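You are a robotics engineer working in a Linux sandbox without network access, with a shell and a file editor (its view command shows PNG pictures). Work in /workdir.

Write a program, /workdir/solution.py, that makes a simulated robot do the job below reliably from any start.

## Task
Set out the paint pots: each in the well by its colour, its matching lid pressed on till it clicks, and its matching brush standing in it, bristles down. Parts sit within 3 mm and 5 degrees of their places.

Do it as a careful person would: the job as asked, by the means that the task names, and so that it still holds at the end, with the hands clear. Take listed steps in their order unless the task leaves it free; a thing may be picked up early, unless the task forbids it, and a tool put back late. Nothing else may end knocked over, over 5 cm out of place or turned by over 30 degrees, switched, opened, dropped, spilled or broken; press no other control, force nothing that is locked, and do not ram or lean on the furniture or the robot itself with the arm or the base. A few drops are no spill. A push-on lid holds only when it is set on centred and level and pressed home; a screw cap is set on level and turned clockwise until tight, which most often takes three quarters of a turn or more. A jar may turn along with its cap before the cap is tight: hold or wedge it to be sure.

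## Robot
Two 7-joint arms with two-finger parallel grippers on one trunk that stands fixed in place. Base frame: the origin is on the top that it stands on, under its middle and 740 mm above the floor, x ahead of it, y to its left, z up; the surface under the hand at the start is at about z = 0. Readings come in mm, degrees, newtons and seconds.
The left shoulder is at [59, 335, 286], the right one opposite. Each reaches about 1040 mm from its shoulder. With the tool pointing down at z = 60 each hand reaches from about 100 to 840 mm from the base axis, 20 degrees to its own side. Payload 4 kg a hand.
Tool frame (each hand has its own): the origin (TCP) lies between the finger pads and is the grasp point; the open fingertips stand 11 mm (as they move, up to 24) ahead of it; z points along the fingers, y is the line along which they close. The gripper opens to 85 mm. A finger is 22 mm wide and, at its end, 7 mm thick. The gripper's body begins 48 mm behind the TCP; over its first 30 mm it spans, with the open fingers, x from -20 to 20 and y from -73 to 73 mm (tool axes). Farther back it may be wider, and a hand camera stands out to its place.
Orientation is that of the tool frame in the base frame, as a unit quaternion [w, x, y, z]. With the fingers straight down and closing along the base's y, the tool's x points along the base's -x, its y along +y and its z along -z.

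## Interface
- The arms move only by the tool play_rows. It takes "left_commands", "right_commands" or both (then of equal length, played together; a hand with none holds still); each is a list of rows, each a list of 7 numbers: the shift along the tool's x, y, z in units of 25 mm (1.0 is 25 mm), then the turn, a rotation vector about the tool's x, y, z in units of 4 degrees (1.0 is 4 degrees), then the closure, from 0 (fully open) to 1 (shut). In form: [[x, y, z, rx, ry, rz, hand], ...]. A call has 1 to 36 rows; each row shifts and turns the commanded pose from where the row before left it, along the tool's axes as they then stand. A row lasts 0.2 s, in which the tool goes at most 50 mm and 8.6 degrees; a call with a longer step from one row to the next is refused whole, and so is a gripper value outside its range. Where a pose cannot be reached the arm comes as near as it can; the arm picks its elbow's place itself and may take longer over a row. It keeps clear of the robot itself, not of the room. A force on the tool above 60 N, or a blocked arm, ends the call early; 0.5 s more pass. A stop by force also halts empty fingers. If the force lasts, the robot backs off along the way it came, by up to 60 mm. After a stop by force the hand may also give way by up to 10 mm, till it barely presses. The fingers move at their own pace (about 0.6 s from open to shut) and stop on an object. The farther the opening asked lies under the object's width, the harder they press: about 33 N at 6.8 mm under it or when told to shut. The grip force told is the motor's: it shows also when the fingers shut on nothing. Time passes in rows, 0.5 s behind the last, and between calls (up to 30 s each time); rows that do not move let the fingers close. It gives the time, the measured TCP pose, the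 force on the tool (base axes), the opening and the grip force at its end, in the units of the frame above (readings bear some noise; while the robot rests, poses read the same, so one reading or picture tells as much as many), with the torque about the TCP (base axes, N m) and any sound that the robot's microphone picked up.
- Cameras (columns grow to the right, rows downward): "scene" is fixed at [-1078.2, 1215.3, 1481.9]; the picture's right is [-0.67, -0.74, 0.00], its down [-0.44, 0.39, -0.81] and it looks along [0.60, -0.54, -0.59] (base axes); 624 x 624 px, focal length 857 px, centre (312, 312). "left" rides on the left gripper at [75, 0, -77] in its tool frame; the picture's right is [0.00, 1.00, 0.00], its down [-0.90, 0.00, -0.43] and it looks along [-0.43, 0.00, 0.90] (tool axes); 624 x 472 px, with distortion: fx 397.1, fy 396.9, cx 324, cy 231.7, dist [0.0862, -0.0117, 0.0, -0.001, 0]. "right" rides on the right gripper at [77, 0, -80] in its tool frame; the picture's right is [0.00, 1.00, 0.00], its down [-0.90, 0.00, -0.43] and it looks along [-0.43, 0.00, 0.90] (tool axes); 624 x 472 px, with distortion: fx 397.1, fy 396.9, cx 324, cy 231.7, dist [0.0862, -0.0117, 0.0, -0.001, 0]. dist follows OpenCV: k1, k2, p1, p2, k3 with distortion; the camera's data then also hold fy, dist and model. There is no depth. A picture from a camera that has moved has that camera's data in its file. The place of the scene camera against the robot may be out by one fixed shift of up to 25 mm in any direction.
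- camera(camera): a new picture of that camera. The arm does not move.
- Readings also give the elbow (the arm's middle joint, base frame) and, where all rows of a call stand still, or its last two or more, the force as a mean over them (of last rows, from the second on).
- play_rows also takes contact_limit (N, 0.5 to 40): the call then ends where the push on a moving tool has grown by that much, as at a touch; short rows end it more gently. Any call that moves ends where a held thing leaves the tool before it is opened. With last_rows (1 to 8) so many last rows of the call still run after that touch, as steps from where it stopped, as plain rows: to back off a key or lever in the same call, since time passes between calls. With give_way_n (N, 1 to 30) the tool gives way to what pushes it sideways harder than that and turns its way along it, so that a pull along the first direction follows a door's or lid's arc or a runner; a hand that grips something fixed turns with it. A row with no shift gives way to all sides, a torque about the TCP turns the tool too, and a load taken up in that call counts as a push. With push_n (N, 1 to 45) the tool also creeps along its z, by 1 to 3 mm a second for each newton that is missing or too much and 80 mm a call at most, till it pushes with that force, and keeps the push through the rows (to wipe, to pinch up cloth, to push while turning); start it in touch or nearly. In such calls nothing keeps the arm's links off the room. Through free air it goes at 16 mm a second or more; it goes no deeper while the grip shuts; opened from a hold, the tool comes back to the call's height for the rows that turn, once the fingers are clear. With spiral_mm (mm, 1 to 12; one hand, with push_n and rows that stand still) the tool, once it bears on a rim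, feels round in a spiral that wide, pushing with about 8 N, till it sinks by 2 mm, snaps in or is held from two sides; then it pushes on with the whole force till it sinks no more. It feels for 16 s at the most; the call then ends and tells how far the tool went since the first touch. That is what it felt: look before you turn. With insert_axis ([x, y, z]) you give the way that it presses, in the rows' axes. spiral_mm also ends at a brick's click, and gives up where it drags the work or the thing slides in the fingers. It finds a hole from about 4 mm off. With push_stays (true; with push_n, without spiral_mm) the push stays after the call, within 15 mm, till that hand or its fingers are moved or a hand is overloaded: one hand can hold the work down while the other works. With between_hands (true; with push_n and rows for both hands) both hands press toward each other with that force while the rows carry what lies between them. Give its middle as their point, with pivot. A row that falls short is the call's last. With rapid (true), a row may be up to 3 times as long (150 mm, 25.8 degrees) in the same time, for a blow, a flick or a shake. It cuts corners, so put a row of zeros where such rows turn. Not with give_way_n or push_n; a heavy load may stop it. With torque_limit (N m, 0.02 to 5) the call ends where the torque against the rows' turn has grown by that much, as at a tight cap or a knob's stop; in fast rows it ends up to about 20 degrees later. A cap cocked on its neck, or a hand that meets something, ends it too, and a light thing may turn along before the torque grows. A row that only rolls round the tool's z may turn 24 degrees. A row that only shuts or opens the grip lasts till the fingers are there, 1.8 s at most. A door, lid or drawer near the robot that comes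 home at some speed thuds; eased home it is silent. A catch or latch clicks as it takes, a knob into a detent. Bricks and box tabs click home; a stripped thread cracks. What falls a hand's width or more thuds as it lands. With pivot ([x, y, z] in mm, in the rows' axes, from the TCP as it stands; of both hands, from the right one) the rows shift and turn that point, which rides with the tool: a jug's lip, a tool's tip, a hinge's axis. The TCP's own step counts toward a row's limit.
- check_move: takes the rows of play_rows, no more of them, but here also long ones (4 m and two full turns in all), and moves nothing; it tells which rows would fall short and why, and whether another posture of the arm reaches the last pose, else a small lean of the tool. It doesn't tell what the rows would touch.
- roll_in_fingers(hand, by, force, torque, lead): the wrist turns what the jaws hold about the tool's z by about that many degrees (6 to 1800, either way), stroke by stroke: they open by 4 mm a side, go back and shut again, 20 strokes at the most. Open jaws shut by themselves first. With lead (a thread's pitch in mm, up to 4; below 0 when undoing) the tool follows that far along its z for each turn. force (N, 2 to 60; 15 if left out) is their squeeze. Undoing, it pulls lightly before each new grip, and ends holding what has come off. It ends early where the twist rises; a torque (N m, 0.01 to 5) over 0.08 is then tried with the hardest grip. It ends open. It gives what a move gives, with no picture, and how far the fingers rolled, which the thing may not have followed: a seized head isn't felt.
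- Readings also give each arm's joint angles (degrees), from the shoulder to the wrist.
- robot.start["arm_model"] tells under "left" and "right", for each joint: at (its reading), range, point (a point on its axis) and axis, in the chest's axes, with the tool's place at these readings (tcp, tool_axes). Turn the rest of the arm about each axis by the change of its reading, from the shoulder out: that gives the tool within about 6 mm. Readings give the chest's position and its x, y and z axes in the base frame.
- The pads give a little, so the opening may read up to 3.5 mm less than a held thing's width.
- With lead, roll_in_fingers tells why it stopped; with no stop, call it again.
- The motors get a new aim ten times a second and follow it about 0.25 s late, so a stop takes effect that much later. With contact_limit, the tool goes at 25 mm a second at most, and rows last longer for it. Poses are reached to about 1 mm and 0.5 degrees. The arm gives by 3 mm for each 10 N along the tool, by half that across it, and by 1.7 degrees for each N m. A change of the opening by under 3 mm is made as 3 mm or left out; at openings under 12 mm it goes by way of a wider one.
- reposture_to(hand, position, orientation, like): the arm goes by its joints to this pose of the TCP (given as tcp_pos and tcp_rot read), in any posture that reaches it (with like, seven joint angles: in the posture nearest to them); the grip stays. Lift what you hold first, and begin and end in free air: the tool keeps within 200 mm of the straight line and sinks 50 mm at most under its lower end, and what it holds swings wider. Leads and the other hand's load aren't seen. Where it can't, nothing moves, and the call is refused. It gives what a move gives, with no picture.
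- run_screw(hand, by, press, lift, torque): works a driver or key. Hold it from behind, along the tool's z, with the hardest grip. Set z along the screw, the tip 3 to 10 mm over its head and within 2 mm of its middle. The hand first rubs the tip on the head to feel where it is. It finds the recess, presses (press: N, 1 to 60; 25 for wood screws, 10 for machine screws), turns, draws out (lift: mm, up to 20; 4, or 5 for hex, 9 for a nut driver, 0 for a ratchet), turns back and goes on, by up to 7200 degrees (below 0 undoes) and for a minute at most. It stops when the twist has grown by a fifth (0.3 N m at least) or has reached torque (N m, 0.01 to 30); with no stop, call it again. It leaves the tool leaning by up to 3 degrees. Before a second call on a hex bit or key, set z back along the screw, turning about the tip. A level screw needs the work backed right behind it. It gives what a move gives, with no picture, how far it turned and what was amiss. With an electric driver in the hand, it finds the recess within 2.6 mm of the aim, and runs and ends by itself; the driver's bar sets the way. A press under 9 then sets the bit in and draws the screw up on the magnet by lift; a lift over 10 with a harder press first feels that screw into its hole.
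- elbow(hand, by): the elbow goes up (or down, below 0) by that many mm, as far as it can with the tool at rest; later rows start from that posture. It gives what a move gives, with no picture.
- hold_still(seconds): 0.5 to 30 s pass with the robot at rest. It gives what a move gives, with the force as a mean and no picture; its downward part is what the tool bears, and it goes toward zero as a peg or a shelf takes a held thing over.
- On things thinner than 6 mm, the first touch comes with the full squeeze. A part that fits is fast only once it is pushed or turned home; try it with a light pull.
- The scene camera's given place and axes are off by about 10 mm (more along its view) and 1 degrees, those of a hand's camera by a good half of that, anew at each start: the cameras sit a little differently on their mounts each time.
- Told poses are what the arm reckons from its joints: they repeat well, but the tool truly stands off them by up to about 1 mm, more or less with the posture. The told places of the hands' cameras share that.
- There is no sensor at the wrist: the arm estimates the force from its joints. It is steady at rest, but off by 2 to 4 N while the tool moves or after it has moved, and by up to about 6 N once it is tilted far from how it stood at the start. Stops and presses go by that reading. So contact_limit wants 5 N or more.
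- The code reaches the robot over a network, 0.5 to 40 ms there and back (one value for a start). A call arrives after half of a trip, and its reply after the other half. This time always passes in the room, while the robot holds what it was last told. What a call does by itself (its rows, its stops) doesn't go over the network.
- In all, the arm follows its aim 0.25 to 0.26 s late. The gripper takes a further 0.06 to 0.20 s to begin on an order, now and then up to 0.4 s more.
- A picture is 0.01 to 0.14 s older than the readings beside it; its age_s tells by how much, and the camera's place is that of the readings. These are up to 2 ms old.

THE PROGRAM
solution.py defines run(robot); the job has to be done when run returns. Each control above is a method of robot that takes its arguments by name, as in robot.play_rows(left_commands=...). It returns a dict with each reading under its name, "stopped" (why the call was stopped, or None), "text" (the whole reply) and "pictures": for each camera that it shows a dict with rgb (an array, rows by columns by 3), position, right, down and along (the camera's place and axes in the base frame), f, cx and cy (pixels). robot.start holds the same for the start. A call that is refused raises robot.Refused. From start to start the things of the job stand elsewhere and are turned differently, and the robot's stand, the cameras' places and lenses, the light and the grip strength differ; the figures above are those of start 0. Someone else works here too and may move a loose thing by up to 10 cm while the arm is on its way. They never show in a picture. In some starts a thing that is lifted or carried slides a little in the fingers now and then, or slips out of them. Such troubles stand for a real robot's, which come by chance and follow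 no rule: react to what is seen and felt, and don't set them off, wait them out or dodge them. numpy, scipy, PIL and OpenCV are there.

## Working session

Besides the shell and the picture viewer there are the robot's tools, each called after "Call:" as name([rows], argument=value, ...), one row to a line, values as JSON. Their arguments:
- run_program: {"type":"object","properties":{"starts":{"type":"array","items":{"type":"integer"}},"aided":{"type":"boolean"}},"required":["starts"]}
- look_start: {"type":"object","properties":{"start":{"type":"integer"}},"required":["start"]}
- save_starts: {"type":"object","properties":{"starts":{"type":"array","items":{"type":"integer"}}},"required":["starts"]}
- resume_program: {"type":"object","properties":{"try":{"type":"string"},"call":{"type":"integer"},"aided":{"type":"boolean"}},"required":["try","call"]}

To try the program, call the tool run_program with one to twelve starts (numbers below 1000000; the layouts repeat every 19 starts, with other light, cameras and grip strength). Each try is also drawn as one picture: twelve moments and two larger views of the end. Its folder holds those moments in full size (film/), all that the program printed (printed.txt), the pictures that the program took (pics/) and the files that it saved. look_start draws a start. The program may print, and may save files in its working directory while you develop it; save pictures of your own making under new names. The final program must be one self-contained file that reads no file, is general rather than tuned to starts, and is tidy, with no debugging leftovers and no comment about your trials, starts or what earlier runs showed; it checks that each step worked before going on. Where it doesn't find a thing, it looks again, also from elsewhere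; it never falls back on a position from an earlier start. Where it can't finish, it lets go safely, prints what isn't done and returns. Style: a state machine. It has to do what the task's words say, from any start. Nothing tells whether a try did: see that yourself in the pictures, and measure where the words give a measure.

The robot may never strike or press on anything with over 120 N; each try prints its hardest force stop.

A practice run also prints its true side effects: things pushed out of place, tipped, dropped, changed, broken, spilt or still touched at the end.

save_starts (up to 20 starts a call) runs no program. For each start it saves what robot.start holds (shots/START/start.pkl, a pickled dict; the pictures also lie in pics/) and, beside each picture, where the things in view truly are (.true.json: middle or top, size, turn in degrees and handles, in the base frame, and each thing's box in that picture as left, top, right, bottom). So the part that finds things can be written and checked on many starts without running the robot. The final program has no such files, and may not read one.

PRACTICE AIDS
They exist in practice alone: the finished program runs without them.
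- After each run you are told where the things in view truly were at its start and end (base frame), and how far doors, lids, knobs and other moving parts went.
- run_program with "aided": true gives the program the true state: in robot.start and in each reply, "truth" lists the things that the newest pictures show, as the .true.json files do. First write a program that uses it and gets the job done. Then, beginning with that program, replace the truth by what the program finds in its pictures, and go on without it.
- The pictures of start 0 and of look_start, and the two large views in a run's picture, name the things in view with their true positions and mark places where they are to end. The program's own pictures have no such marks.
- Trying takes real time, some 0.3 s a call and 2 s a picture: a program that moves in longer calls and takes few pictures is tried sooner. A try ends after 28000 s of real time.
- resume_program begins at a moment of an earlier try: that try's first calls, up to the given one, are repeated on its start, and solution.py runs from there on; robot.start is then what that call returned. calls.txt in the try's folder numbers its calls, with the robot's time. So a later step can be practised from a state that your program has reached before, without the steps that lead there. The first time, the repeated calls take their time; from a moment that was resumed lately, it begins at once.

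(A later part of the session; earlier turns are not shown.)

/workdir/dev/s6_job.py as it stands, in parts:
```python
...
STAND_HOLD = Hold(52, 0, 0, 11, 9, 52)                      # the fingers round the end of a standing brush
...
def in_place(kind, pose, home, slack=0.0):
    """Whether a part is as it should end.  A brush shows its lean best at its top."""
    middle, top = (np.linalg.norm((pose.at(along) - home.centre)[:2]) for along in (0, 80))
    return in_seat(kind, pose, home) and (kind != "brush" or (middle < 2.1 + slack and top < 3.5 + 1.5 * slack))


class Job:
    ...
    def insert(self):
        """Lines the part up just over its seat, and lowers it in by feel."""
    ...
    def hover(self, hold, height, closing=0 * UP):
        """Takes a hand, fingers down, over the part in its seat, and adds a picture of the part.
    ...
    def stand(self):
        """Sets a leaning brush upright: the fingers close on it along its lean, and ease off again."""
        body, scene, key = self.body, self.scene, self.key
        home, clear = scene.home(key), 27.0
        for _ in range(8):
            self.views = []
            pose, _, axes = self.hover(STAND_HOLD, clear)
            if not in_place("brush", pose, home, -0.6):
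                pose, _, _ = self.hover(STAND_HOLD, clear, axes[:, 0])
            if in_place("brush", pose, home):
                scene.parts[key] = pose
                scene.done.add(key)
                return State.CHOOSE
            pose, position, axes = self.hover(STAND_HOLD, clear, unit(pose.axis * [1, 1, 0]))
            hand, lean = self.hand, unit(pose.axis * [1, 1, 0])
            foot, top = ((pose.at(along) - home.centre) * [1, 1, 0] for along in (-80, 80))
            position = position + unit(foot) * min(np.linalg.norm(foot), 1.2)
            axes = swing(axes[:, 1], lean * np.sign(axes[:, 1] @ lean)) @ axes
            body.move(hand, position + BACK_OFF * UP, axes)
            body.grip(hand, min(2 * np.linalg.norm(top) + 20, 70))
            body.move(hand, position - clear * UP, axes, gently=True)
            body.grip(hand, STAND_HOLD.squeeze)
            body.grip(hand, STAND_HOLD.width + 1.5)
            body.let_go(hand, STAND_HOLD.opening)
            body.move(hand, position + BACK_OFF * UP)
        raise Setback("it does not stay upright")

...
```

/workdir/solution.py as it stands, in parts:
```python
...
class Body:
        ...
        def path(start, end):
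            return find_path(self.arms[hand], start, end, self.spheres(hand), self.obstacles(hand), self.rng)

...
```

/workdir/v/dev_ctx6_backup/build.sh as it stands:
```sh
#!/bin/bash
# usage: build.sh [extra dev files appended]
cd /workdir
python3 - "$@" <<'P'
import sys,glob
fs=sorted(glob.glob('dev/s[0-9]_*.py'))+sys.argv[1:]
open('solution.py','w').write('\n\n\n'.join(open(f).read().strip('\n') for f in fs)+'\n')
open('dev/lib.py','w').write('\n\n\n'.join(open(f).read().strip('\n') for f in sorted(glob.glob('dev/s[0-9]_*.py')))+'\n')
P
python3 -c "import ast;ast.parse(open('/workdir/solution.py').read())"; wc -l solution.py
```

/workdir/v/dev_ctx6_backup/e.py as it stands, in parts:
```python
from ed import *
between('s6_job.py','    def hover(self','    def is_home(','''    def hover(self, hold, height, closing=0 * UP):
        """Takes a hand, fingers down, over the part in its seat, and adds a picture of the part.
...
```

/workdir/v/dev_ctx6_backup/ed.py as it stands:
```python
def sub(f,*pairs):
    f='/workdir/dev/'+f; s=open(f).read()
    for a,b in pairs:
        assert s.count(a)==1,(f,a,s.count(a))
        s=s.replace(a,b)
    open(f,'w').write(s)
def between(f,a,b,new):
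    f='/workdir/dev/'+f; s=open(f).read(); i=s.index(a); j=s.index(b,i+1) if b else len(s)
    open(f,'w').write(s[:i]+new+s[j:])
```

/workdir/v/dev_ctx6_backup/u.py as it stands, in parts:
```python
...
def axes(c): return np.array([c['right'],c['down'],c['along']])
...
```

```bash
cd /workdir; cat dev/s2_arm.py dev/s3_plan.py
```

```text
# ---------------------------------------------------------------- the arms and their reach

FULL_OPENING, PAD_HALF = 85.0, 11.0
CAMERA_PLACE = np.array([76.0, 0.0, -78.0])             # in the tool's axes
EASY_ANGLES = np.array([135.0, 100.0, 135.0, 135.0, 135.0, 96.0, 135.0])
STOWED = np.array([0.0, -22.0, 0.0, 75.0, 0.0, 85.0, 90.0])
SOFT_GAP = 12.0                                         # clearance beyond which more is no better


def fingertip(opening):
    """How far the fingertips stand ahead of the TCP."""
    return 24.2 - 13.2 * ((opening - 8.0) / 77.0) ** 2


def hand_spheres(opening):
    """The hand and wrist as spheres (x, y, z, radius) in the tool's axes, safety margins included."""
    tip, y = fingertip(opening), opening / 2
    spheres = []
    for side in (-1, 1):
        spheres += [(x, side * (y + t), tip - z, 1.2)
                    for x in (-PAD_HALF, 0, PAD_HALF) for t in (0, 7) for z in (0, 7, 15, 25, 36)]
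        spheres += [(x, side * (y + 13), tip - z, 1.5) for x in (-7, 7) for z in (7, 20, 34)]
        knuckle, link = np.array([y + 21, tip - 50]), np.array([57.0, -64 - 0.28 * opening])
        for x in (-8, 8):
            spheres.append((x, side * (y + 9), tip - 46, 10))
            spheres += [(x, side * a, b, 14) for a, b in np.linspace(knuckle, link, 4)]
        spheres += [(0, side * 20, -68, 23), (0, side * 22, -90, 24), (-42, side * 8, -96, 19), (-42, side * 8, -110, 19)]
        spheres += [(64, side * 11, -151, 22), (64, side * 33, -151, 22)]
    spheres += [(0, 0, -68, 23), (80, 0, -98, 25), (73, 0, -83, 15), (52, 0, -116, 14)]
    spheres += [(0, 0, z, 45) for z in (-128, -155)] + [(0, 0, z, 52) for z in (-190, -230, -270, -315)]
    return np.array(spheres, float)


class Arm:
    """One arm's kinematics, taken from the robot's own model of it."""

    def __init__(self, start, hand):
        model, chest = start["arm_model"][hand], np.array(start["chest axes"]).T
        origin = np.array(start["chest position"])
        self.side = 1.0 if hand == "left" else -1.0
        self.zero, self.limits = np.array(model["at"]), np.array(model["range"])
        self.points = np.array(model["point"]) @ chest.T + origin
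        self.joint_axes = unit(np.array(model["axis"]) @ chest.T)
        self.tcp, self.tool = chest @ model["tcp"] + origin, chest @ np.array(model["tool_axes"]).T
        tcp, self.upright_tool, points, axes = (a[0] for a in self.forward(np.zeros((1, 7))))
        self.signs = np.sign(axes.sum(axis=1))
        self.shoulder = np.array([*points[0, :2], points[1, 2]])
        self.upper, self.fore, self.last = np.diff([points[1, 2], points[3, 2], points[5, 2], tcp[2]])
        self.column = Cylinder(self.shoulder * [1, 1, 0], self.shoulder + 50 * UP, 52)

    def forward(self, angles):
        """TCP, tool axes, joint points and joint axes for each row of joint angles."""
        rotation, shift = np.tile(np.eye(3), (len(angles), 1, 1)), np.zeros((len(angles), 3))
        points, axes = [], []
        for k in range(7):
            points.append(rotation @ self.points[k] + shift)
            axes.append(rotation @ self.joint_axes[k])
            rotation = rotation @ turn(self.joint_axes[k], angles[:, k] - self.zero[k])
            shift = points[-1] - rotation @ self.points[k]
        return rotation @ self.tcp + shift, rotation @ self.tool, np.stack(points, 1), np.stack(axes, 1)

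    def inverse(self, position, axes, swivel, flip):
        """Joint angles (nan if out of reach) with the elbow swung by swivel and the wrist flipped or not."""
        def euler(m, other):
            a, b, c = np.degrees([np.arctan2(m[:, 1, 2], m[:, 0, 2]), np.arccos(np.clip(m[:, 2, 2], -1, 1)),
                                  np.arctan2(m[:, 2, 1], -m[:, 2, 0])])
            other = np.abs(c) > 90 if other is None else other
            return (a + 180 * other + 180) % 360 - 180, np.where(other, -b, b), (c + 180 * other + 180) % 360 - 180

        line = position - self.last * axes[:, :, 2] - self.shoulder
        span, direction = np.linalg.norm(line, axis=1), unit(line)
        cosine = (span ** 2 - self.upper ** 2 - self.fore ** 2) / (2 * self.upper * self.fore)
        bend = np.degrees(np.arccos(np.clip(cosine, -1, 1)))
        out = apply(turn(direction, swivel), unit(UP - direction * direction[:, 2:]))
        along = (self.upper ** 2 - self.fore ** 2 + span ** 2) / (2 * span)
        z = unit(along[:, None] * direction + np.sqrt(np.maximum(self.upper ** 2 - along ** 2, 1))[:, None] * out)
        y = unit(np.cross(z, direction))
        upper = np.stack([np.cross(y, z), y, z], axis=2)
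        wrist = (upper @ turn([0, 1, 0], bend)).transpose(0, 2, 1) @ axes @ self.upright_tool.T
        angles = np.stack([*euler(upper, None), bend, *euler(wrist, flip)], axis=1) * self.signs
        angles[np.abs(cosine) > 1] = np.nan
        return angles

    def follow(self, angles, position, axes):
        """The joint angles for nearby poses, reached with the least motion as the robot does it."""
        for _ in range(4):
            tcp, tool, points, joint_axes = self.forward(angles)
            error = np.hstack([(position - tcp) / 300, Rotation.from_matrix(axes @ tool.transpose(0, 2, 1)).as_rotvec()])
            rate = np.concatenate([np.cross(joint_axes, tcp[:, None] - points) / 300, joint_axes], axis=2)
            normal = rate.transpose(0, 2, 1) @ rate + 1e-4 * np.eye(6)
            angles = angles + np.degrees(apply(rate, np.linalg.solve(normal, error[..., None])[..., 0]))
        return angles

    def strain(self, angles):
        """The cost of a posture: it grows near joint limits and singular postures."""
        spare = np.minimum(angles - self.limits[:, 0], self.limits[:, 1] - angles)
        cost = np.sum((np.maximum(np.abs(angles) - EASY_ANGLES, 0) / (self.limits[:, 1] - EASY_ANGLES)) ** 2, axis=1) * 4
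        cost += (np.maximum(30 - np.abs(angles[:, 5]), 0) / 12) ** 2 + (np.maximum(35 - angles[:, 3], 0) / 12) ** 2
        cost += 0.5 * (angles[:, 5] < 0) + np.abs(angles[:, 2]) / 100
        return np.where(np.all(spare > [6, 6, 6, 2, 6, 4, 6], axis=1), cost, np.inf)

    def solids(self, angles):
        """The arm as an obstacle for the other one."""
        tcp, tool, points, _ = (a[0] for a in self.forward(angles[None]))
        links = [(self.shoulder, points[3], 65), (points[3], points[5], 60), (points[5], tcp + 25 * tool[:, 2], 95)]
        return [self.column] + [Cylinder(a - 45 * unit(b - a), b + 45 * unit(b - a), r) for a, b, r in links]

    def clearance(self, angles, spheres, solids, position=None, axes=None):
        """The least gap to the solids, and to the arm itself, in each posture (up to SOFT_GAP)."""
        tcp, tool, points, _ = self.forward(angles)
        if position is not None:
            tcp, tool = position, axes
        centres, radii = tcp[:, None] + spheres[:, :3] @ tool.transpose(0, 2, 1), spheres[:, 3]
        gap = (distance_to(solids + [self.column], centres, radii + SOFT_GAP) - radii).min(axis=1)
        shoulder, elbow, wrist = self.shoulder, points[:, 3, None], points[:, 5, None]
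        share = np.linspace(0.15, 1, 7)[:, None]
        links = np.concatenate([shoulder + share * (elbow - shoulder), elbow + share[:-1] * (wrist - elbow)], axis=1)
        thick = np.array([68.0] * 5 + [78.0] * 3 + [64.0] * 5)
        gap = np.minimum(gap, (distance_to(solids, links, thick + SOFT_GAP) - thick).min(axis=1))
        offset, direction = centres - shoulder, unit(elbow - shoulder)
        along = np.clip(np.sum(offset * direction, axis=2), 0, self.upper)
        return np.minimum(gap, (np.linalg.norm(offset - along[..., None] * direction, axis=2) - radii - 55).min(axis=1))

    def postures(self, position, axes, spheres, solids):
        """The best posture for each pose, and its cost (infinite where there is none)."""
        count = len(position)
        best, cost = np.zeros((count, 7)), np.full(count, np.inf)
        for swivel in (0.0, -18.0, 18.0, -36.0, 36.0):
            for flip in (False, True):
                todo = np.flatnonzero(cost > abs(swivel) / 20 + 0.5 * flip)
                if not len(todo):
                    continue
                angles = self.inverse(position[todo], axes[todo], np.full(len(todo), swivel), flip)
                trial = self.strain(np.nan_to_num(angles, nan=999.0)) + abs(swivel) / 30
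                keep = trial < cost[todo]
                todo, angles, trial = todo[keep], angles[keep], trial[keep]
                if len(todo):
                    trial += crowding(self.clearance(angles, spheres, solids, position[todo], axes[todo]))
                    keep = trial < cost[todo]
                    best[todo[keep]], cost[todo[keep]] = angles[keep], trial[keep]
        return best, cost


def crowding(gap):
    return np.where(gap < 0, np.inf, 1.5 * (1 - gap / SOFT_GAP) ** 2)


def hand_clearance(position, axes, spheres, solids):
    centres, radii = position[:, None] + spheres[:, :3] @ axes.transpose(0, 2, 1), spheres[:, 3]
    return (distance_to(solids, centres, radii + SOFT_GAP) - radii).min(axis=1)

# ---------------------------------------------------------------- planning of grasps, views and paths

TRAVEL_HEIGHT = 80.0        # hand and load stay above this between their errands
BACK_OFF = 45.0             # the straight way along the fingers to and from a grasp
SIGHT_LEAN = 19.5           # the lean, against the fingers, of the camera's best line of sight


@dataclass
class Hold:
    """A way to hold a part: where along its axis, how deep in the fingers, and the openings for it."""
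    along: float
    depth: float
    cost: float
    width: float        # of the part there
    squeeze: float      # the opening asked for to hold it
    opening: float      # the opening on the way to it and from it


HOLDS = {
    "pot": [Hold(*place, 50, 46, 74) for place in ((20, 0, 0.0), (20, -6, 0.3), (8, -6, 1.0))],
    "lid": [Hold(16, *place, 56.7, 50, 76) for place in ((-4, 0.0), (-9, 0.2), (-14.5, 0.4), (-16, 0.9))],
    "brush": [Hold(*place, 11, 0, 32)
              for place in ((22, -11, 0.0), (62, -11, 0.6), (0, -11, 0.8), (22, -21, 1.0), (45, -21, 1.2))],
}
SPARE_HOLDS = {                                         # these serve only to lay a part aside
    "pot": [Hold(*place, 1.5, 50, 46, 59) for place in ((20, -16), (0, -16), (-8, -6), (-20, -6))],
    "lid": [Hold(16, -16, 1.5, 56.7, 50, 64), Hold(16, -19, 3.0, 56.7, 50, 64),
            Hold(-6, -15, 2.0, 17.6, 8, 27), Hold(-6, -20, 2.5, 17.6, 8, 27)],
    "brush": [Hold(along, depth, cost, 11, 0, 22)
              for along in (62, 42, 22, -20, -45) for depth, cost in ((-21, 1.5), (-24, 4.0), (-27, 7.0))],
}
LEANS = np.arange(-135, 136, 15)                        # of the fingers against the part's axis
LEAN_COST = {"pot": 1 / 20, "lid": 1 / 15, "brush": 1 / 45}


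@dataclass
class Reach:
    """A pose of the TCP at a part, and the free poses (with their postures) from which it is reached."""
    position: np.ndarray
    axes: np.ndarray
    hover: np.ndarray           # for the empty hand
    hover_angles: np.ndarray
    lifted: np.ndarray          # for the hand with the part in it
    lifted_angles: np.ndarray
    cost: float


@dataclass
class Plan:
    hand: str
    hold: Hold
    held: Pose                  # the part in the tool's axes
    pick: Reach
    target: Pose
    cost: float
    aside: bool = False         # whether the target is a stop on the way to the part's place


def held_pose(hold, lean):
    axis = tool_axes(0.0, lean)[2]
    return Pose(-hold.along * axis - hold.depth * UP, axis)


def fits(kind, hold, held):
    """Whether the open hand gets to its hold without touching the part, and the pads reach past its axis."""
    way = -np.outer(np.arange(0.0, BACK_OFF, 5.0), UP)
    gaps = hand_clearance(way, np.tile(np.eye(3), (len(way), 1, 1)), hand_spheres(hold.opening), part_solids(kind, held))
    overlap = PAD_HALF * abs(held.axis[2]) + (fingertip(hold.width) + hold.depth) * abs(held.axis[0])
    return gaps.min() > 0 and overlap > 2.5


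def load_spheres(kind, held):
    points = part_points(kind, held)
    return np.c_[points, np.full(len(points), 1.5)]


def rise_needed(position, axes, spheres):
    """How far each pose has to be raised to bring all spheres to the travel height."""
    lowest = (position[:, None, 2] + axes[:, 2] @ spheres[:, :3].T - spheres[:, 3]).min(axis=1)
    return np.maximum(TRAVEL_HEIGHT + SOFT_GAP - lowest, 0)


def reaches(arm, kind, hold, held, pose, solids):
    """All ways, cheapest first, in which an arm can hold a part that is at pose and leave it there."""
    level = tool_axes(np.arange(0.0, 360.0, 10.0), np.degrees(np.arctan2(held.axis[0], -held.axis[2])))
    axes = swing(UP, pose.axis) @ level @ swing(held.axis, level[0, 2])
    axes = axes[axes[:, 2, 2] < 0.3]
    if not len(axes):
        return []
    position = pose.centre - axes @ held.centre
    opened, shut = hand_spheres(hold.opening), hand_spheres(hold.width)
    back = position - BACK_OFF * axes[:, :, 2]
    hover = back + np.outer(rise_needed(back, axes, opened), UP)
    lifted = position + np.outer(rise_needed(position, axes, np.vstack([shut, load_spheres(kind, held)])), UP)
    gap = np.full(len(axes), SOFT_GAP)
    for share in (0.0, 1.0, 0.5, 0.25, 0.75):
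        for a, b, spheres in ((position, lifted, shut), (position, back, opened), (back, hover, opened)):
            k = np.flatnonzero(gap > 0)
            if not len(k):
                return []
            gap[k] = np.minimum(gap[k], hand_clearance(a[k] + share * (b[k] - a[k]), axes[k], spheres, solids))
    wrist = opened[opened[:, 2] < -60]
    angles, cost = np.zeros((len(gap), 7)), crowding(gap)
    angles[k], posture_cost = arm.postures(position[k], axes[k], wrist, solids)
    cost[k] += posture_cost
    k = np.flatnonzero(np.isfinite(cost))
    if not len(k):
        return []
    free = []
    for place in (hover[k], lifted[k]):
        above = arm.follow(arm.follow(angles[k], (position[k] + place) / 2, axes[k]), place, axes[k])
        cost[k] += 0.3 * (arm.strain(above) + crowding(arm.clearance(above, wrist, solids)))
        free += [place, above]
    found = [Reach(*row) for row in zip(position[k], axes[k], *free, cost[k]) if np.isfinite(row[-1])]
    return sorted(found, key=lambda reach: reach.cost)


def effort(a, b):
    """The cost of going from one posture to another."""
    return np.abs(a - b).max(axis=-1) / 150


def plan_move(arms, obstacles, kind, holds, pose, targets, limit=np.inf):
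    """The cheapest grasp, by either arm, that takes a part from pose to one of the targets (pose, cost)."""
    choices = [(abs(lean) * LEAN_COST[kind] + hold.cost, lean, hold) for lean in LEANS for hold in holds]
    best = None
    for base, lean, hold in sorted(choices, key=lambda choice: choice[0]):
        held = held_pose(hold, lean)
        for hand, arm in arms.items():
            picks = reaches(arm, kind, hold, held, pose, obstacles[hand]) if base < limit and fits(kind, hold, held) else []
            for target, extra in targets:
                if not picks or base + picks[0].cost + extra > limit:
                    continue
                for place, pick in product(reaches(arm, kind, hold, held, target, obstacles[hand]), picks):
                    cost = base + pick.cost + extra + place.cost + effort(pick.lifted_angles, place.lifted_angles)
                    if cost < limit:
                        best, limit = Plan(hand, hold, held, pick, target, cost), cost
    return best


def viewpoints(arm, target, distance, solids, slants):
    """Postures in which the hand's camera looks at a point: angles, view directions, yaws and costs."""
    yaw, slant = grid(np.arange(0.0, 360.0, 15.0), np.array(slants, float))
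    axes = tool_axes(yaw, SIGHT_LEAN - slant)
    direction = -axes @ tool_axes(0.0, SIGHT_LEAN)[2]
    position = target - distance * direction - axes @ CAMERA_PLACE
    angles, cost = arm.postures(position, axes, hand_spheres(FULL_OPENING), solids)
    keep = np.isfinite(cost)
    return angles[keep], direction[keep], yaw[keep], cost[keep]


def find_path(arm, start, goal, spheres, solids, rng):
    """Postures that lead from start to goal, in straight lines in joint space (None if none is found)."""
    if arm.clearance(goal[None], spheres, solids)[0] < -25:
        return None
    need = min(9.0, arm.clearance(np.array([start, goal]), spheres, []).min()) - 1
    gaps = [arm.clearance(np.array([start, goal]), spheres, [solid]).min() for solid in solids]
    solids = [Eased(solid, max(need + 1 - gap, 0)) for solid, gap in zip(solids, gaps)]

    def free(a, b):
        coarse = np.linspace(a, b, 9)
        tcp, tool, points, _ = arm.forward(coarse)
        marks = np.stack([tcp + 100 * tool[:, :, k] for k in range(3)] + [points[:, 3], points[:, 5]])
        count = int(np.linalg.norm(np.diff(marks, axis=1), axis=2).sum(axis=1).max() / 10) + 2
        return all(arm.clearance(q, spheres, solids).min() >= need for q in (coarse, np.linspace(a, b, count)))

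    if free(start, goal):
        return [goal]
    nodes = [np.array([start, goal])]
    tcp, tool, _, _ = arm.forward(nodes[0])
    for height in range(40, 281, 40):
        nodes.append(arm.follow(nodes[-1], tcp + height * UP, tool))
    for shift in np.transpose(grid([-70.0, 0.0, 70.0], [-70.0, 0.0, 70.0], [0.0, 70.0])):
        nodes.append(arm.follow(nodes[0], tcp + shift, tool))
        nodes.append(arm.follow(nodes[-1], tcp + 2 * shift, tool))
    for spread in (6, 15, 30, 50):
        ends = np.vstack(nodes[:8])
        mix = rng.random((60, 1))
        nodes.append(mix * ends[0::2][rng.integers(8, size=60)] + (1 - mix) * ends[1::2][rng.integers(8, size=60)]
                     + rng.normal(0, spread, (60, 7)))
    nodes = np.vstack(nodes + [STOWED])
    good = (arm.clearance(nodes, spheres, solids) >= need) & np.isfinite(arm.strain(nodes))
    good[:2] = True
    nodes = nodes[good]
    tcp = arm.forward(nodes)[0]
    length = (np.linalg.norm(nodes[:, None] - nodes, axis=2) + np.linalg.norm(tcp[:, None] - tcp, axis=2) / 5 + 15)
    checked = set()
    for _ in range(400):
        total, previous = dijkstra(length, indices=1, return_predecessors=True)
        if not np.isfinite(total[0]):
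            break
        route = [0]
        while route[-1] != 1:
            route.append(previous[route[-1]])
        for a, b in zip(route, route[1:]):
            if (a, b) not in checked and not free(nodes[a], nodes[b]):
                length[a, b] = length[b, a] = 0
                break
            checked.add((a, b))
        else:
            return list(nodes[route[1:]])
    return None


def short_legs(arm, start, goal, longest):
    """Cuts a line in joint space into legs along which the TCP hardly strays from a straight line."""
    tcp = arm.forward(np.linspace(start, goal, 9))[0]
    strays = np.linalg.norm(tcp - np.linspace(tcp[0], tcp[-1], 9), axis=1).max()
    if strays < 120 and tcp[:, 2].min() > tcp[[0, -1], 2].min() - 30 and np.abs(goal - start).max() < longest:
        return [goal]
    middle = (start + goal) / 2
    return short_legs(arm, start, middle, longest) + short_legs(arm, middle, goal, longest)
```

```bash
cd /workdir; python3 - <<'P'
import sys; sys.path.insert(0,'dev')
from ed import sub
sub('s6_job.py',
("""            pose, _, axes = self.hover(STAND_HOLD, clear)
            if not in_place("brush", pose, home, -0.6):
                pose, _, _ = self.hover(STAND_HOLD, clear, axes[:, 0])
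""","""            _, _, axes = self.hover(STAND_HOLD, clear)
            pose, _, _ = self.hover(STAND_HOLD, clear, axes[:, 0])
"""))
P
dev/build.sh; python3 dev/lint.py; grep -n "open(\|imwrite\|pickle\|truth\|np.save" solution.py; grep -n "def stand" -A12 solution.py; cp solution.py v/solution_v2.py; md5sum solution.py; tail -5 solution.py
```

```text
1957 solution.py
Counter({120: 22})
835:def standing(place, picture):
836-    return in_camera(picture.position, picture.axes, np.r_[place[:2], 0.0], turn(UP, place[2]))
837-
838-
839-def ring(height, radius, middle=(0.0, 0.0)):
840-    t = np.linspace(0, 2 * np.pi, 48, endpoint=False)
841-    return np.c_[np.c_[np.cos(t), np.sin(t)] * radius + middle, np.full(len(t), height)]
842-
843-
844-def cuboid(xs, ys, zs):
845-    return np.transpose(grid(xs, ys, zs)).astype(float)
846-
847-
--
1845:    def stand(self):
1846-        """Sets a leaning brush upright: the fingers close on it along its lean, and ease off again."""
1847-        body, scene, key = self.body, self.scene, self.key
1848-        home, clear = scene.home(key), 27.0
1849-        for _ in range(8):
1850-            self.views = []
1851-            _, _, axes = self.hover(STAND_HOLD, clear)
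1852-            pose, _, _ = self.hover(STAND_HOLD, clear, axes[:, 0])
1853-            if in_place("brush", pose, home):
1854-                scene.parts[key] = pose
1855-                scene.done.add(key)
1856-                return State.CHOOSE
1857-            pose, position, axes = self.hover(STAND_HOLD, clear, unit(pose.axis * [1, 1, 0]))
20f913e6818e18efb62a02efab4fd313  solution.py
        print("Not done: " + ", ".join(undone) if undone else "All four paint pots are set out.")


def run(robot):
    Job(robot).run()
```

Call:
run_program(starts=[1011,1012,1013,1014,1015,1016,1017,1018,1019,1020])

```text
start 1011: the program ran to its end; ended at 1211 s after 765 calls; force stops 0; side effects: none; picture: runs/027_start1011/film.png
truly, at the start (base frame, mm): red paint pot middle [354.0, 84.0, 30.0], turned -99.0 degrees; red chubby brush middle [293.0, -577.0, 24.0], turned -118.0 degrees; yellow paint pot middle [225.0, 301.0, 30.0], turned 85.0 degrees; yellow chubby brush middle [363.0, -445.0, 24.0], turned -118.0 degrees; green paint pot middle [55.0, 194.0, 30.0], turned 141.0 degrees; green chubby brush middle [316.0, -533.0, 24.0], turned -118.0 degrees; blue paint pot middle [166.0, -54.0, 30.0], turned 145.0 degrees; blue chubby brush middle [339.0, -491.0, 24.0], turned -118.0 degrees; red funnel lid middle [452.0, -91.0, 29.0], turned -90.0 degrees; yellow funnel lid middle [451.0, -251.0, 29.0], turned -90.0 degrees; green funnel lid middle [446.0, 62.0, 20.0], turned -136.0 degrees; blue funnel lid middle [451.0, -171.0, 29.0], turned -90.0 degrees; lid block middle [451.0, -131.0, 19.0], turned -90.0 degrees; brush rest middle [328.0, -512.0, 13.0], turned -118.0 degrees; leaflet middle [653.0, -198.0, 133.0], turned -94.0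 degrees
truly, at the end (base frame, mm): red paint pot middle [310.0, -60.0, 38.0], turned -128.0 degrees; red chubby brush middle [310.0, -59.0, 98.0], turned -119.0 degrees; yellow paint pot middle [310.0, -140.0, 38.0], turned 114.0 degrees; yellow chubby brush middle [311.0, -140.0, 98.0], turned -60.0 degrees; green paint pot middle [310.0, -220.0, 38.0], turned 21.0 degrees; green chubby brush middle [309.0, -220.0, 98.0], turned -111.0 degrees; blue paint pot middle [310.0, -300.0, 38.0], turned 85.0 degrees; blue chubby brush middle [309.0, -299.0, 98.0], turned -93.0 degrees; red funnel lid middle [310.0, -60.0, 50.0], turned -61.0 degrees; yellow funnel lid middle [310.0, -140.0, 50.0], turned -41.0 degrees; green funnel lid middle [310.0, -220.0, 50.0], turned 21.0 degrees; blue funnel lid middle [310.0, -300.0, 50.0], turned -90.0 degrees
pick green brush: the fingers met something on their way to it
pick blue brush: the fingers met something on their way to it
All four paint pots are set out.

start 1012: the program ran to its end; ended at 949 s after 598 calls; force stops 0; side effects: none; picture: runs/027_start1012/film.png
truly, at the start (base frame, mm): red paint pot middle [387.0, 145.0, 30.0], turned 162.0 degrees; red chubby brush middle [188.0, -423.0, 24.0], turned -122.0 degrees; yellow paint pot middle [237.0, 248.0, 30.0], turned -31.0 degrees; yellow chubby brush middle [267.0, -295.0, 24.0], turned -122.0 degrees; green paint pot middle [247.0, 365.0, 30.0], turned 46.0 degrees; blue paint pot middle [140.0, 51.0, 30.0], turned 93.0 degrees; blue chubby brush middle [240.0, -339.0, 24.0], turned -122.0 degrees; red funnel lid middle [384.0, -9.0, 28.0], turned -113.0 degrees; yellow funnel lid middle [384.0, -142.0, 28.0], turned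 6.0 degrees; green funnel lid middle [493.0, 61.0, 20.0], turned -139.0 degrees; blue funnel lid middle [476.0, -71.0, 28.0], turned -35.0 degrees; lid block middle [430.0, -80.0, 19.0], turned -90.0 degrees; leaflet middle [666.0, -146.0, 133.0], turned -91.0 degrees; brush rest middle [227.0, -359.0, 13.0], turned -122.0 degrees
truly, at the end (base frame, mm): red paint pot middle [310.0, 40.0, 38.0], turned 162.0 degrees; red chubby brush middle [311.0, 40.0, 98.0], turned -33.0 degrees; yellow paint pot middle [310.0, -40.0, 38.0], turned -61.0 degrees; yellow chubby brush middle [310.0, -40.0, 98.0], turned 121.0 degrees; green paint pot middle [310.0, -120.0, 38.0], turned 66.0 degrees; green chubby brush middle [310.0, -119.0, 98.0], turned 99.0 degrees; blue paint pot middle [310.0, -200.0, 38.0], turned 93.0 degrees; blue chubby brush middle [308.0, -200.0, 98.0], turned 154.0 degrees; red funnel lid middle [310.0, 40.0, 50.0], turned -104.0 degrees; yellow funnel lid middle [310.0, -40.0, 50.0], turned -19.0 degrees; green funnel lid middle [310.0, -120.0, 50.0], turned -154.0 degrees; blue funnel lid middle [310.0, -200.0, 50.0], turned -33.0 degrees
All four paint pots are set out.

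start 1013: the program ran to its end; ended at 888 s after 580 calls; force stops 0; side effects: none; picture: runs/027_start1013/film.png
truly, at the start (base frame, mm): red paint pot middle [440.0, 48.0, 30.0], turned 121.0 degrees; red chubby brush middle [249.0, -552.0, 24.0], turned -55.0 degrees; yellow paint pot middle [451.0, 142.0, 30.0], turned -113.0 degrees; yellow chubby brush middle [163.0, -429.0, 24.0], turned -55.0 degrees; green paint pot middle [268.0, 299.0, 30.0], turned -155.0 degrees; green chubby brush middle [220.0, -511.0, 24.0], turned -55.0 degrees; blue paint pot middle [171.0, 136.0, 30.0], turned -82.0 degrees; blue chubby brush middle [193.0, -471.0, 24.0], turned -55.0 degrees; red funnel lid middle [461.0, -200.0, 29.0], turned -93.0 degrees; yellow funnel lid middle [453.0, -360.0, 29.0], turned -93.0 degrees; green funnel lid middle [466.0, -120.0, 29.0], turned -93.0 degrees; blue funnel lid middle [457.0, -280.0, 29.0], turned -93.0 degrees; leaflet middle [648.0, -148.0, 133.0], turned -96.0 degrees; lid block middle [459.0, -240.0, 19.0], turned -93.0 degrees; brush rest middle [207.0, -491.0, 13.0], turned -55.0 degrees
truly, at the end (base frame, mm): red paint pot middle [310.0, -60.0, 38.0], turned 101.0 degrees; red chubby brush middle [310.0, -60.0, 98.0], turned -135.0 degrees; yellow paint pot middle [310.0, -140.0, 38.0], turned -174.0 degrees; yellow chubby brush middle [311.0, -141.0, 98.0], turned -109.0 degrees; green paint pot middle [310.0, -220.0, 38.0], turned 75.0 degrees; green chubby brush middle [310.0, -221.0, 98.0], turned -120.0 degrees; blue paint pot middle [310.0, -300.0, 38.0], turned -72.0 degrees; blue chubby brush middle [310.0, -299.0, 98.0], turned -169.0 degrees; red funnel lid middle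 [310.0, -60.0, 50.0], turned -52.0 degrees; yellow funnel lid middle [310.0, -140.0, 50.0], turned -13.0 degrees; green funnel lid middle [310.0, -220.0, 50.0], turned -93.0 degrees; blue funnel lid middle [310.0, -300.0, 50.0], turned -113.0 degrees
All four paint pots are set out.

start 1014: the program ran to its end; ended at 1006 s after 627 calls; force stops 0; side effects: none; picture: runs/027_start1014/film.png
truly, at the start (base frame, mm): red paint pot middle [337.0, 322.0, 30.0], turned -26.0 degrees; red chubby brush middle [294.0, -372.0, 24.0], turned -92.0 degrees; yellow paint pot middle [418.0, 476.0, 30.0], turned -34.0 degrees; yellow chubby brush middle [300.0, -222.0, 24.0], turned -92.0 degrees; green paint pot middle [153.0, 365.0, 30.0], turned 5.0 degrees; green chubby brush middle [296.0, -322.0, 24.0], turned -92.0 degrees; blue paint pot middle [161.0, 210.0, 30.0], turned 9.0 degrees; blue chubby brush middle [298.0, -274.0, 24.0], turned -92.0 degrees; red funnel lid middle [401.0, 134.0, 29.0], turned -83.0 degrees; yellow funnel lid middle [413.0, -94.0, 20.0], turned 147.0 degrees; green funnel lid middle [391.0, 213.0, 29.0], turned -83.0 degrees; blue funnel lid middle [476.0, 3.0, 20.0], turned 133.0 degrees; leaflet middle [637.0, 28.0, 133.0], turned -92.0 degrees; lid block middle [405.0, 94.0, 19.0], turned -83.0 degrees; brush rest middle [297.0, -298.0, 13.0], turned -92.0 degrees
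truly, at the end (base frame, mm): red paint pot middle [310.0, 140.0, 38.0], turned -17.0 degrees; red chubby brush middle [310.0, 141.0, 98.0], turned 139.0 degrees; yellow paint pot middle [310.0, 60.0, 38.0], turned -94.0 degrees; yellow chubby brush middle [310.0, 61.0, 98.0], turned 128.0 degrees; green paint pot middle [310.0, -20.0, 38.0], turned -4.0 degrees; green chubby brush middle [310.0, -20.0, 98.0], turned 122.0 degrees; blue paint pot middle [310.0, -100.0, 38.0], turned -1.0 degrees; blue chubby brush middle [310.0, -100.0, 98.0], turned 95.0 degrees; red funnel lid middle [310.0, 140.0, 50.0], turned -72.0 degrees; yellow funnel lid middle [310.0, 60.0, 50.0], turned 177.0 degrees; green funnel lid middle [310.0, -20.0, 50.0], turned -84.0 degrees; blue funnel lid middle [310.0, -100.0, 50.0], turned 164.0 degrees
All four paint pots are set out.

start 1015: the program ran to its end; ended at 1104 s after 659 calls; force stops 0; side effects: none; picture: runs/027_start1015/film.png
truly, at the start (base frame, mm): red paint pot middle [399.0, 241.0, 30.0], turned 92.0 degrees; red chubby brush middle [225.0, -406.0, 24.0], turned -117.0 degrees; yellow paint pot middle [358.0, 414.0, 30.0], turned -137.0 degrees; yellow chubby brush middle [293.0, -272.0, 24.0], turned -117.0 degrees; green paint pot middle [196.0, 380.0, 30.0], turned -61.0 degrees; green chubby brush middle [248.0, -361.0, 24.0], turned -117.0 degrees; blue chubby brush middle [270.0, -318.0, 24.0], turned -117.0 degrees; red funnel lid middle [410.0, 64.0, 29.0], turned -94.0 degrees; yellow funnel lid middle [451.0, -244.0, 23.0], turned 32.0 degrees; green funnel lid middle [416.0, 144.0, 29.0], turned -94.0 degrees; blue funnel lid middle [457.0, -93.0, 20.0], turned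 -139.0 degrees; lid block middle [408.0, 24.0, 19.0], turned -94.0 degrees; leaflet middle [631.0, -74.0, 133.0], turned -90.0 degrees; brush rest middle [259.0, -340.0, 13.0], turned -117.0 degrees
truly, at the end (base frame, mm): red paint pot middle [310.0, 140.0, 38.0], turned 63.0 degrees; red chubby brush middle [309.0, 139.0, 98.0], turned -30.0 degrees; yellow paint pot middle [310.0, 60.0, 38.0], turned -148.0 degrees; yellow chubby brush middle [310.0, 59.0, 98.0], turned 133.0 degrees; green paint pot middle [310.0, -20.0, 38.0], turned -40.0 degrees; green chubby brush middle [311.0, -19.0, 98.0], turned 109.0 degrees; blue paint pot middle [310.0, -100.0, 38.0], turned 102.0 degrees; blue chubby brush middle [310.0, -100.0, 98.0], turned 92.0 degrees; red funnel lid middle [310.0, 140.0, 50.0], turned -74.0 degrees; yellow funnel lid middle [310.0, 60.0, 50.0], turned 81.0 degrees; green funnel lid middle [310.0, -20.0, 50.0], turned -113.0 degrees; blue funnel lid middle [310.0, -100.0, 50.0], turned -143.0 degrees
All four paint pots are set out.

start 1016: the program ran to its end; ended at 1007 s after 632 calls; force stops 0; side effects: none; picture: runs/027_start1016/film.png
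truly, at the start (base frame, mm): red paint pot middle [464.0, 256.0, 30.0], turned -83.0 degrees; red chubby brush middle [223.0, -398.0, 24.0], turned -120.0 degrees; yellow paint pot middle [406.0, 382.0, 30.0], turned -132.0 degrees; yellow chubby brush middle [298.0, -268.0, 24.0], turned -120.0 degrees; green paint pot middle [361.0, 297.0, 30.0], turned -86.0 degrees; green chubby brush middle [248.0, -355.0, 24.0], turned -120.0 degrees; blue paint pot middle [136.0, 150.0, 30.0], turned -50.0 degrees; blue chubby brush middle [272.0, -313.0, 24.0], turned -120.0 degrees; red funnel lid middle [415.0, 46.0, 29.0], turned -88.0 degrees; yellow funnel lid middle [472.0, -181.0, 23.0], turned 167.0 degrees; green funnel lid middle [479.0, 138.0, 20.0], turned 79.0 degrees; blue funnel lid middle [479.0, -72.0, 20.0], turned -106.0 degrees; lid block middle [416.0, 6.0, 19.0], turned -88.0 degrees; leaflet middle [672.0, 32.0, 133.0], turned -92.0 degrees; brush rest middle [260.0, -334.0, 13.0], turned -120.0 degrees
truly, at the end (base frame, mm): red paint pot middle [310.0, 140.0, 38.0], turned -133.0 degrees; red chubby brush middle [310.0, 141.0, 98.0], turned -22.0 degrees; yellow paint pot middle [310.0, 60.0, 38.0], turned 128.0 degrees; yellow chubby brush middle [310.0, 60.0, 98.0], turned 134.0 degrees; green paint pot middle [310.0, -20.0, 38.0], turned -166.0 degrees; green chubby brush middle [310.0, -19.0, 98.0], turned 120.0 degrees; blue paint pot middle [310.0, -100.0, 38.0], turned -70.0 degrees; blue chubby brush middle [310.0, -99.0, 98.0], turned 98.0 degrees; red funnel lid middle [310.0, 140.0, 50.0], turned -78.0 degrees; yellow funnel lid middle [310.0, 60.0, 50.0], turned 177.0 degrees; green funnel lid middle [310.0, -20.0, 50.0],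 turned 63.0 degrees; blue funnel lid middle [310.0, -100.0, 50.0], turned -117.0 degrees
All four paint pots are set out.

start 1017: the program ran to its end; ended at 1654 s after 950 calls; force stops 0; side effects: none; picture: runs/027_start1017/film.png
truly, at the start (base frame, mm): red paint pot middle [300.0, 283.0, 30.0], turned -163.0 degrees; red chubby brush middle [244.0, -368.0, 24.0], turned -75.0 degrees; yellow paint pot middle [368.0, 378.0, 30.0], turned 54.0 degrees; yellow chubby brush middle [204.0, -224.0, 24.0], turned -75.0 degrees; green chubby brush middle [231.0, -320.0, 24.0], turned -75.0 degrees; blue paint pot middle [80.0, 197.0, 30.0], turned 82.0 degrees; blue chubby brush middle [218.0, -274.0, 24.0], turned -75.0 degrees; red funnel lid middle [362.0, 100.0, 29.0], turned -95.0 degrees; yellow funnel lid middle [412.0, -69.0, 20.0], turned -154.0 degrees; green funnel lid middle [400.0, 273.0, 23.0], turned 28.0 degrees; blue funnel lid middle [355.0, 20.0, 29.0], turned -95.0 degrees; leaflet middle [587.0, 179.0, 133.0], turned -93.0 degrees; lid block middle [358.0, 60.0, 19.0], turned -95.0 degrees; brush rest middle [224.0, -297.0, 13.0], turned -75.0 degrees
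truly, at the end (base frame, mm): red paint pot middle [260.0, 190.0, 38.0], turned -134.0 degrees; red chubby brush middle [260.0, 190.0, 98.0], turned -24.0 degrees; yellow paint pot middle [260.0, 110.0, 38.0], turned 63.0 degrees; yellow chubby brush middle [259.0, 111.0, 98.0], turned 126.0 degrees; green paint pot middle [260.0, 30.0, 38.0], turned 84.0 degrees; green chubby brush middle [260.0, 29.0, 98.0], turned -119.0 degrees; blue paint pot middle [260.0, -50.0, 38.0], turned -39.0 degrees; blue chubby brush middle [261.0, -50.0, 98.0], turned 70.0 degrees; red funnel lid middle [260.0, 190.0, 50.0], turned -86.0 degrees; yellow funnel lid middle [260.0, 110.0, 50.0], turned -124.0 degrees; green funnel lid middle [260.0, 30.0, 50.0], turned -42.0 degrees; blue funnel lid middle [260.0, -50.0, 50.0], turned -95.0 degrees
carry green pot: the left arm was stopped: stopped (left hand): the held thing left the tool; the commanded pose is now the measured one
carry green pot: the left arm was stopped: stopped (left hand): the held thing left the tool; the commanded pose is now the measured one
carry blue pot: it cannot be made out in the fingers
carry blue pot: it cannot be made out in the fingers
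lay blue pot: the right arm was stopped: stopped (right hand): the held thing left the tool; the commanded pose is now the measured one
carry blue pot: it cannot be made out in the fingers
insert blue pot: the right hand fell short of its aim: out of reach
carry blue pot: the right arm was stopped: stopped (right hand): the held thing left the tool; the commanded pose is now the measured one
carry green brush: it cannot be set down as it is held
carry green brush: it cannot be set down as it is held
All four paint pots are set out.

start 1018: the program ran to its end; ended at 1886 s after 1040 calls; force stops 0; side effects: none; picture: runs/027_start1018/film.png
truly, at the start (base frame, mm): red paint pot middle [389.0, 86.0, 30.0], turned -88.0 degrees; red chubby brush middle [253.0, -572.0, 24.0], turned -72.0 degrees; yellow paint pot middle [511.0, 90.0, 30.0], turned 50.0 degrees; yellow chubby brush middle [206.0, -430.0, 24.0], turned -72.0 degrees; green paint pot middle [167.0, 157.0, 30.0], turned -115.0 degrees; green chubby brush middle [237.0, -525.0, 24.0], turned -72.0 degrees; blue paint pot middle [135.0, -45.0, 30.0], turned 104.0 degrees; blue chubby brush middle [222.0, -479.0, 24.0], turned -72.0 degrees; red funnel lid middle [396.0, -167.0, 29.0], turned -88.0 degrees; yellow funnel lid middle [505.0, -339.0, 23.0], turned 0.0 degrees; green funnel lid middle [494.0, -58.0, 23.0], turned 175.0 degrees; blue funnel lid middle [398.0, -247.0, 29.0], turned -88.0 degrees; brush rest middle [230.0, -502.0, 13.0], turned -72.0 degrees; lid block middle [397.0, -207.0, 19.0], turned -88.0 degrees; leaflet middle [660.0, -249.0, 133.0], turned -87.0 degrees
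truly, at the end (base frame, mm): red paint pot middle [310.0, -60.0, 38.0], turned -108.0 degrees; red chubby brush middle [311.0, -60.0, 98.0], turned -133.0 degrees; yellow paint pot middle [310.0, -140.0, 38.0], turned 50.0 degrees; yellow chubby brush middle [310.0, -140.0, 98.0], turned -107.0 degrees; green paint pot middle [310.0, -220.0, 38.0], turned -115.0 degrees; green chubby brush middle [310.0, -221.0, 98.0], turned -113.0 degrees; blue paint pot middle [310.0, -300.0, 38.0], turned 94.0 degrees; blue chubby brush middle [311.0, -300.0, 98.0], turned -163.0 degrees; red funnel lid middle [310.0, -60.0, 50.0], turned -88.0 degrees; yellow funnel lid middle [310.0, -140.0, 50.0], turned 26.0 degrees; green funnel lid middle [310.0, -220.0, 50.0], turned 176.0 degrees; blue funnel lid middle [310.0, -300.0, 50.0], turned -98.0 degrees
something on the table has moved
something on the table has moved
pick yellow lid: the fingers did not get it
find yellow lid: it is not where it was seen
find yellow lid: it is not where it was seen
pick yellow lid: it is not where it was seen
pick yellow lid: it is not where it was seen
All four paint pots are set out.

start 1019: the program ran to its end; ended at 1183 s after 760 calls; force stops 0; side effects: none; picture: runs/027_start1019/film.png
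truly, at the start (base frame, mm): red paint pot middle [366.0, 261.0, 30.0], turned 160.0 degrees; red chubby brush middle [403.0, -349.0, 24.0], turned -70.0 degrees; yellow paint pot middle [282.0, 272.0, 30.0], turned 128.0 degrees; yellow chubby brush middle [352.0, -208.0, 24.0], turned -70.0 degrees; green paint pot middle [254.0, 445.0, 30.0], turned 17.0 degrees; green chubby brush middle [386.0, -302.0, 24.0], turned -70.0 degrees; blue paint pot middle [161.0, 257.0, 30.0], turned 93.0 degrees; blue chubby brush middle [370.0, -257.0, 24.0], turned -70.0 degrees; red funnel lid middle [463.0, 84.0, 20.0], turned -43.0 degrees; yellow funnel lid middle [402.0, -100.0, 29.0], turned -88.0 degrees; green funnel lid middle [394.0, 140.0, 29.0], turned -88.0 degrees; blue funnel lid middle [399.0, -20.0, 29.0], turned -88.0 degrees; leaflet middle [637.0, 8.0, 133.0], turned -95.0 degrees; lid block middle [398.0, 20.0, 19.0], turned -88.0 degrees; brush rest middle [378.0, -280.0, 13.0], turned -70.0 degrees
truly, at the end (base frame, mm): red paint pot middle [310.0, 140.0, 38.0], turned 169.0 degrees; red chubby brush middle [308.0, 139.0, 98.0], turned -47.0 degrees; yellow paint pot middle [310.0, 60.0, 38.0], turned 88.0 degrees; yellow chubby brush middle [310.0, 61.0, 98.0], turned 135.0 degrees; green paint pot middle [310.0, -20.0, 38.0], turned -13.0 degrees; green chubby brush middle [312.0, -21.0, 98.0], turned 123.0 degrees; blue paint pot middle [310.0, -100.0, 38.0], turned 84.0 degrees; blue chubby brush middle [311.0, -101.0, 98.0], turned 94.0 degrees; red funnel lid middle [310.0, 140.0, 50.0], turned -15.0 degrees; yellow funnel lid middle [310.0, 60.0, 50.0], turned -87.0 degrees; green funnel lid middle [310.0, -20.0, 50.0], turned -97.0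 degrees; blue funnel lid middle [310.0, -100.0, 50.0], turned -98.0 degrees
something on the table has moved
something on the table has moved
All four paint pots are set out.

start 1020: the program ran to its end; ended at 926 s after 568 calls; force stops 0; side effects: none; picture: runs/027_start1020/film.png
truly, at the start (base frame, mm): red paint pot middle [320.0, 194.0, 30.0], turned 28.0 degrees; red chubby brush middle [160.0, -548.0, 24.0], turned -95.0 degrees; yellow paint pot middle [346.0, 307.0, 30.0], turned -99.0 degrees; yellow chubby brush middle [173.0, -399.0, 24.0], turned -95.0 degrees; green paint pot middle [53.0, 192.0, 30.0], turned -160.0 degrees; green chubby brush middle [164.0, -498.0, 24.0], turned -95.0 degrees; blue paint pot middle [182.0, 159.0, 30.0], turned -130.0 degrees; blue chubby brush middle [169.0, -450.0, 24.0], turned -95.0 degrees; red funnel lid middle [400.0, -49.0, 23.0], turned -89.0 degrees; yellow funnel lid middle [330.0, -250.0, 29.0], turned -90.0 degrees; green funnel lid middle [292.0, 112.0, 23.0], turned 97.0 degrees; blue funnel lid middle [330.0, -170.0, 29.0], turned -90.0 degrees; leaflet middle [554.0, -85.0, 133.0], turned -88.0 degrees; lid block middle [330.0, -130.0, 19.0], turned -90.0 degrees; brush rest middle [166.0, -474.0, 13.0], turned -95.0 degrees
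truly, at the end (base frame, mm): red paint pot middle [210.0, -10.0, 38.0], turned -12.0 degrees; red chubby brush middle [212.0, -10.0, 98.0], turned -131.0 degrees; yellow paint pot middle [210.0, -90.0, 38.0], turned -86.0 degrees; yellow chubby brush middle [210.0, -89.0, 98.0], turned -94.0 degrees; green paint pot middle [210.0, -170.0, 38.0], turned 110.0 degrees; green chubby brush middle [211.0, -169.0, 98.0], turned -109.0 degrees; blue paint pot middle [210.0, -250.0, 38.0], turned -112.0 degrees; blue chubby brush middle [210.0, -250.0, 98.0], turned -131.0 degrees; red funnel lid middle [210.0, -10.0, 50.0], turned -89.0 degrees; yellow funnel lid middle [210.0, -90.0, 50.0], turned -140.0 degrees; green funnel lid middle [210.0, -170.0, 50.0], turned 37.0 degrees; blue funnel lid middle [210.0, -250.0, 50.0], turned -117.0 degrees
All four paint pots are set out.
```

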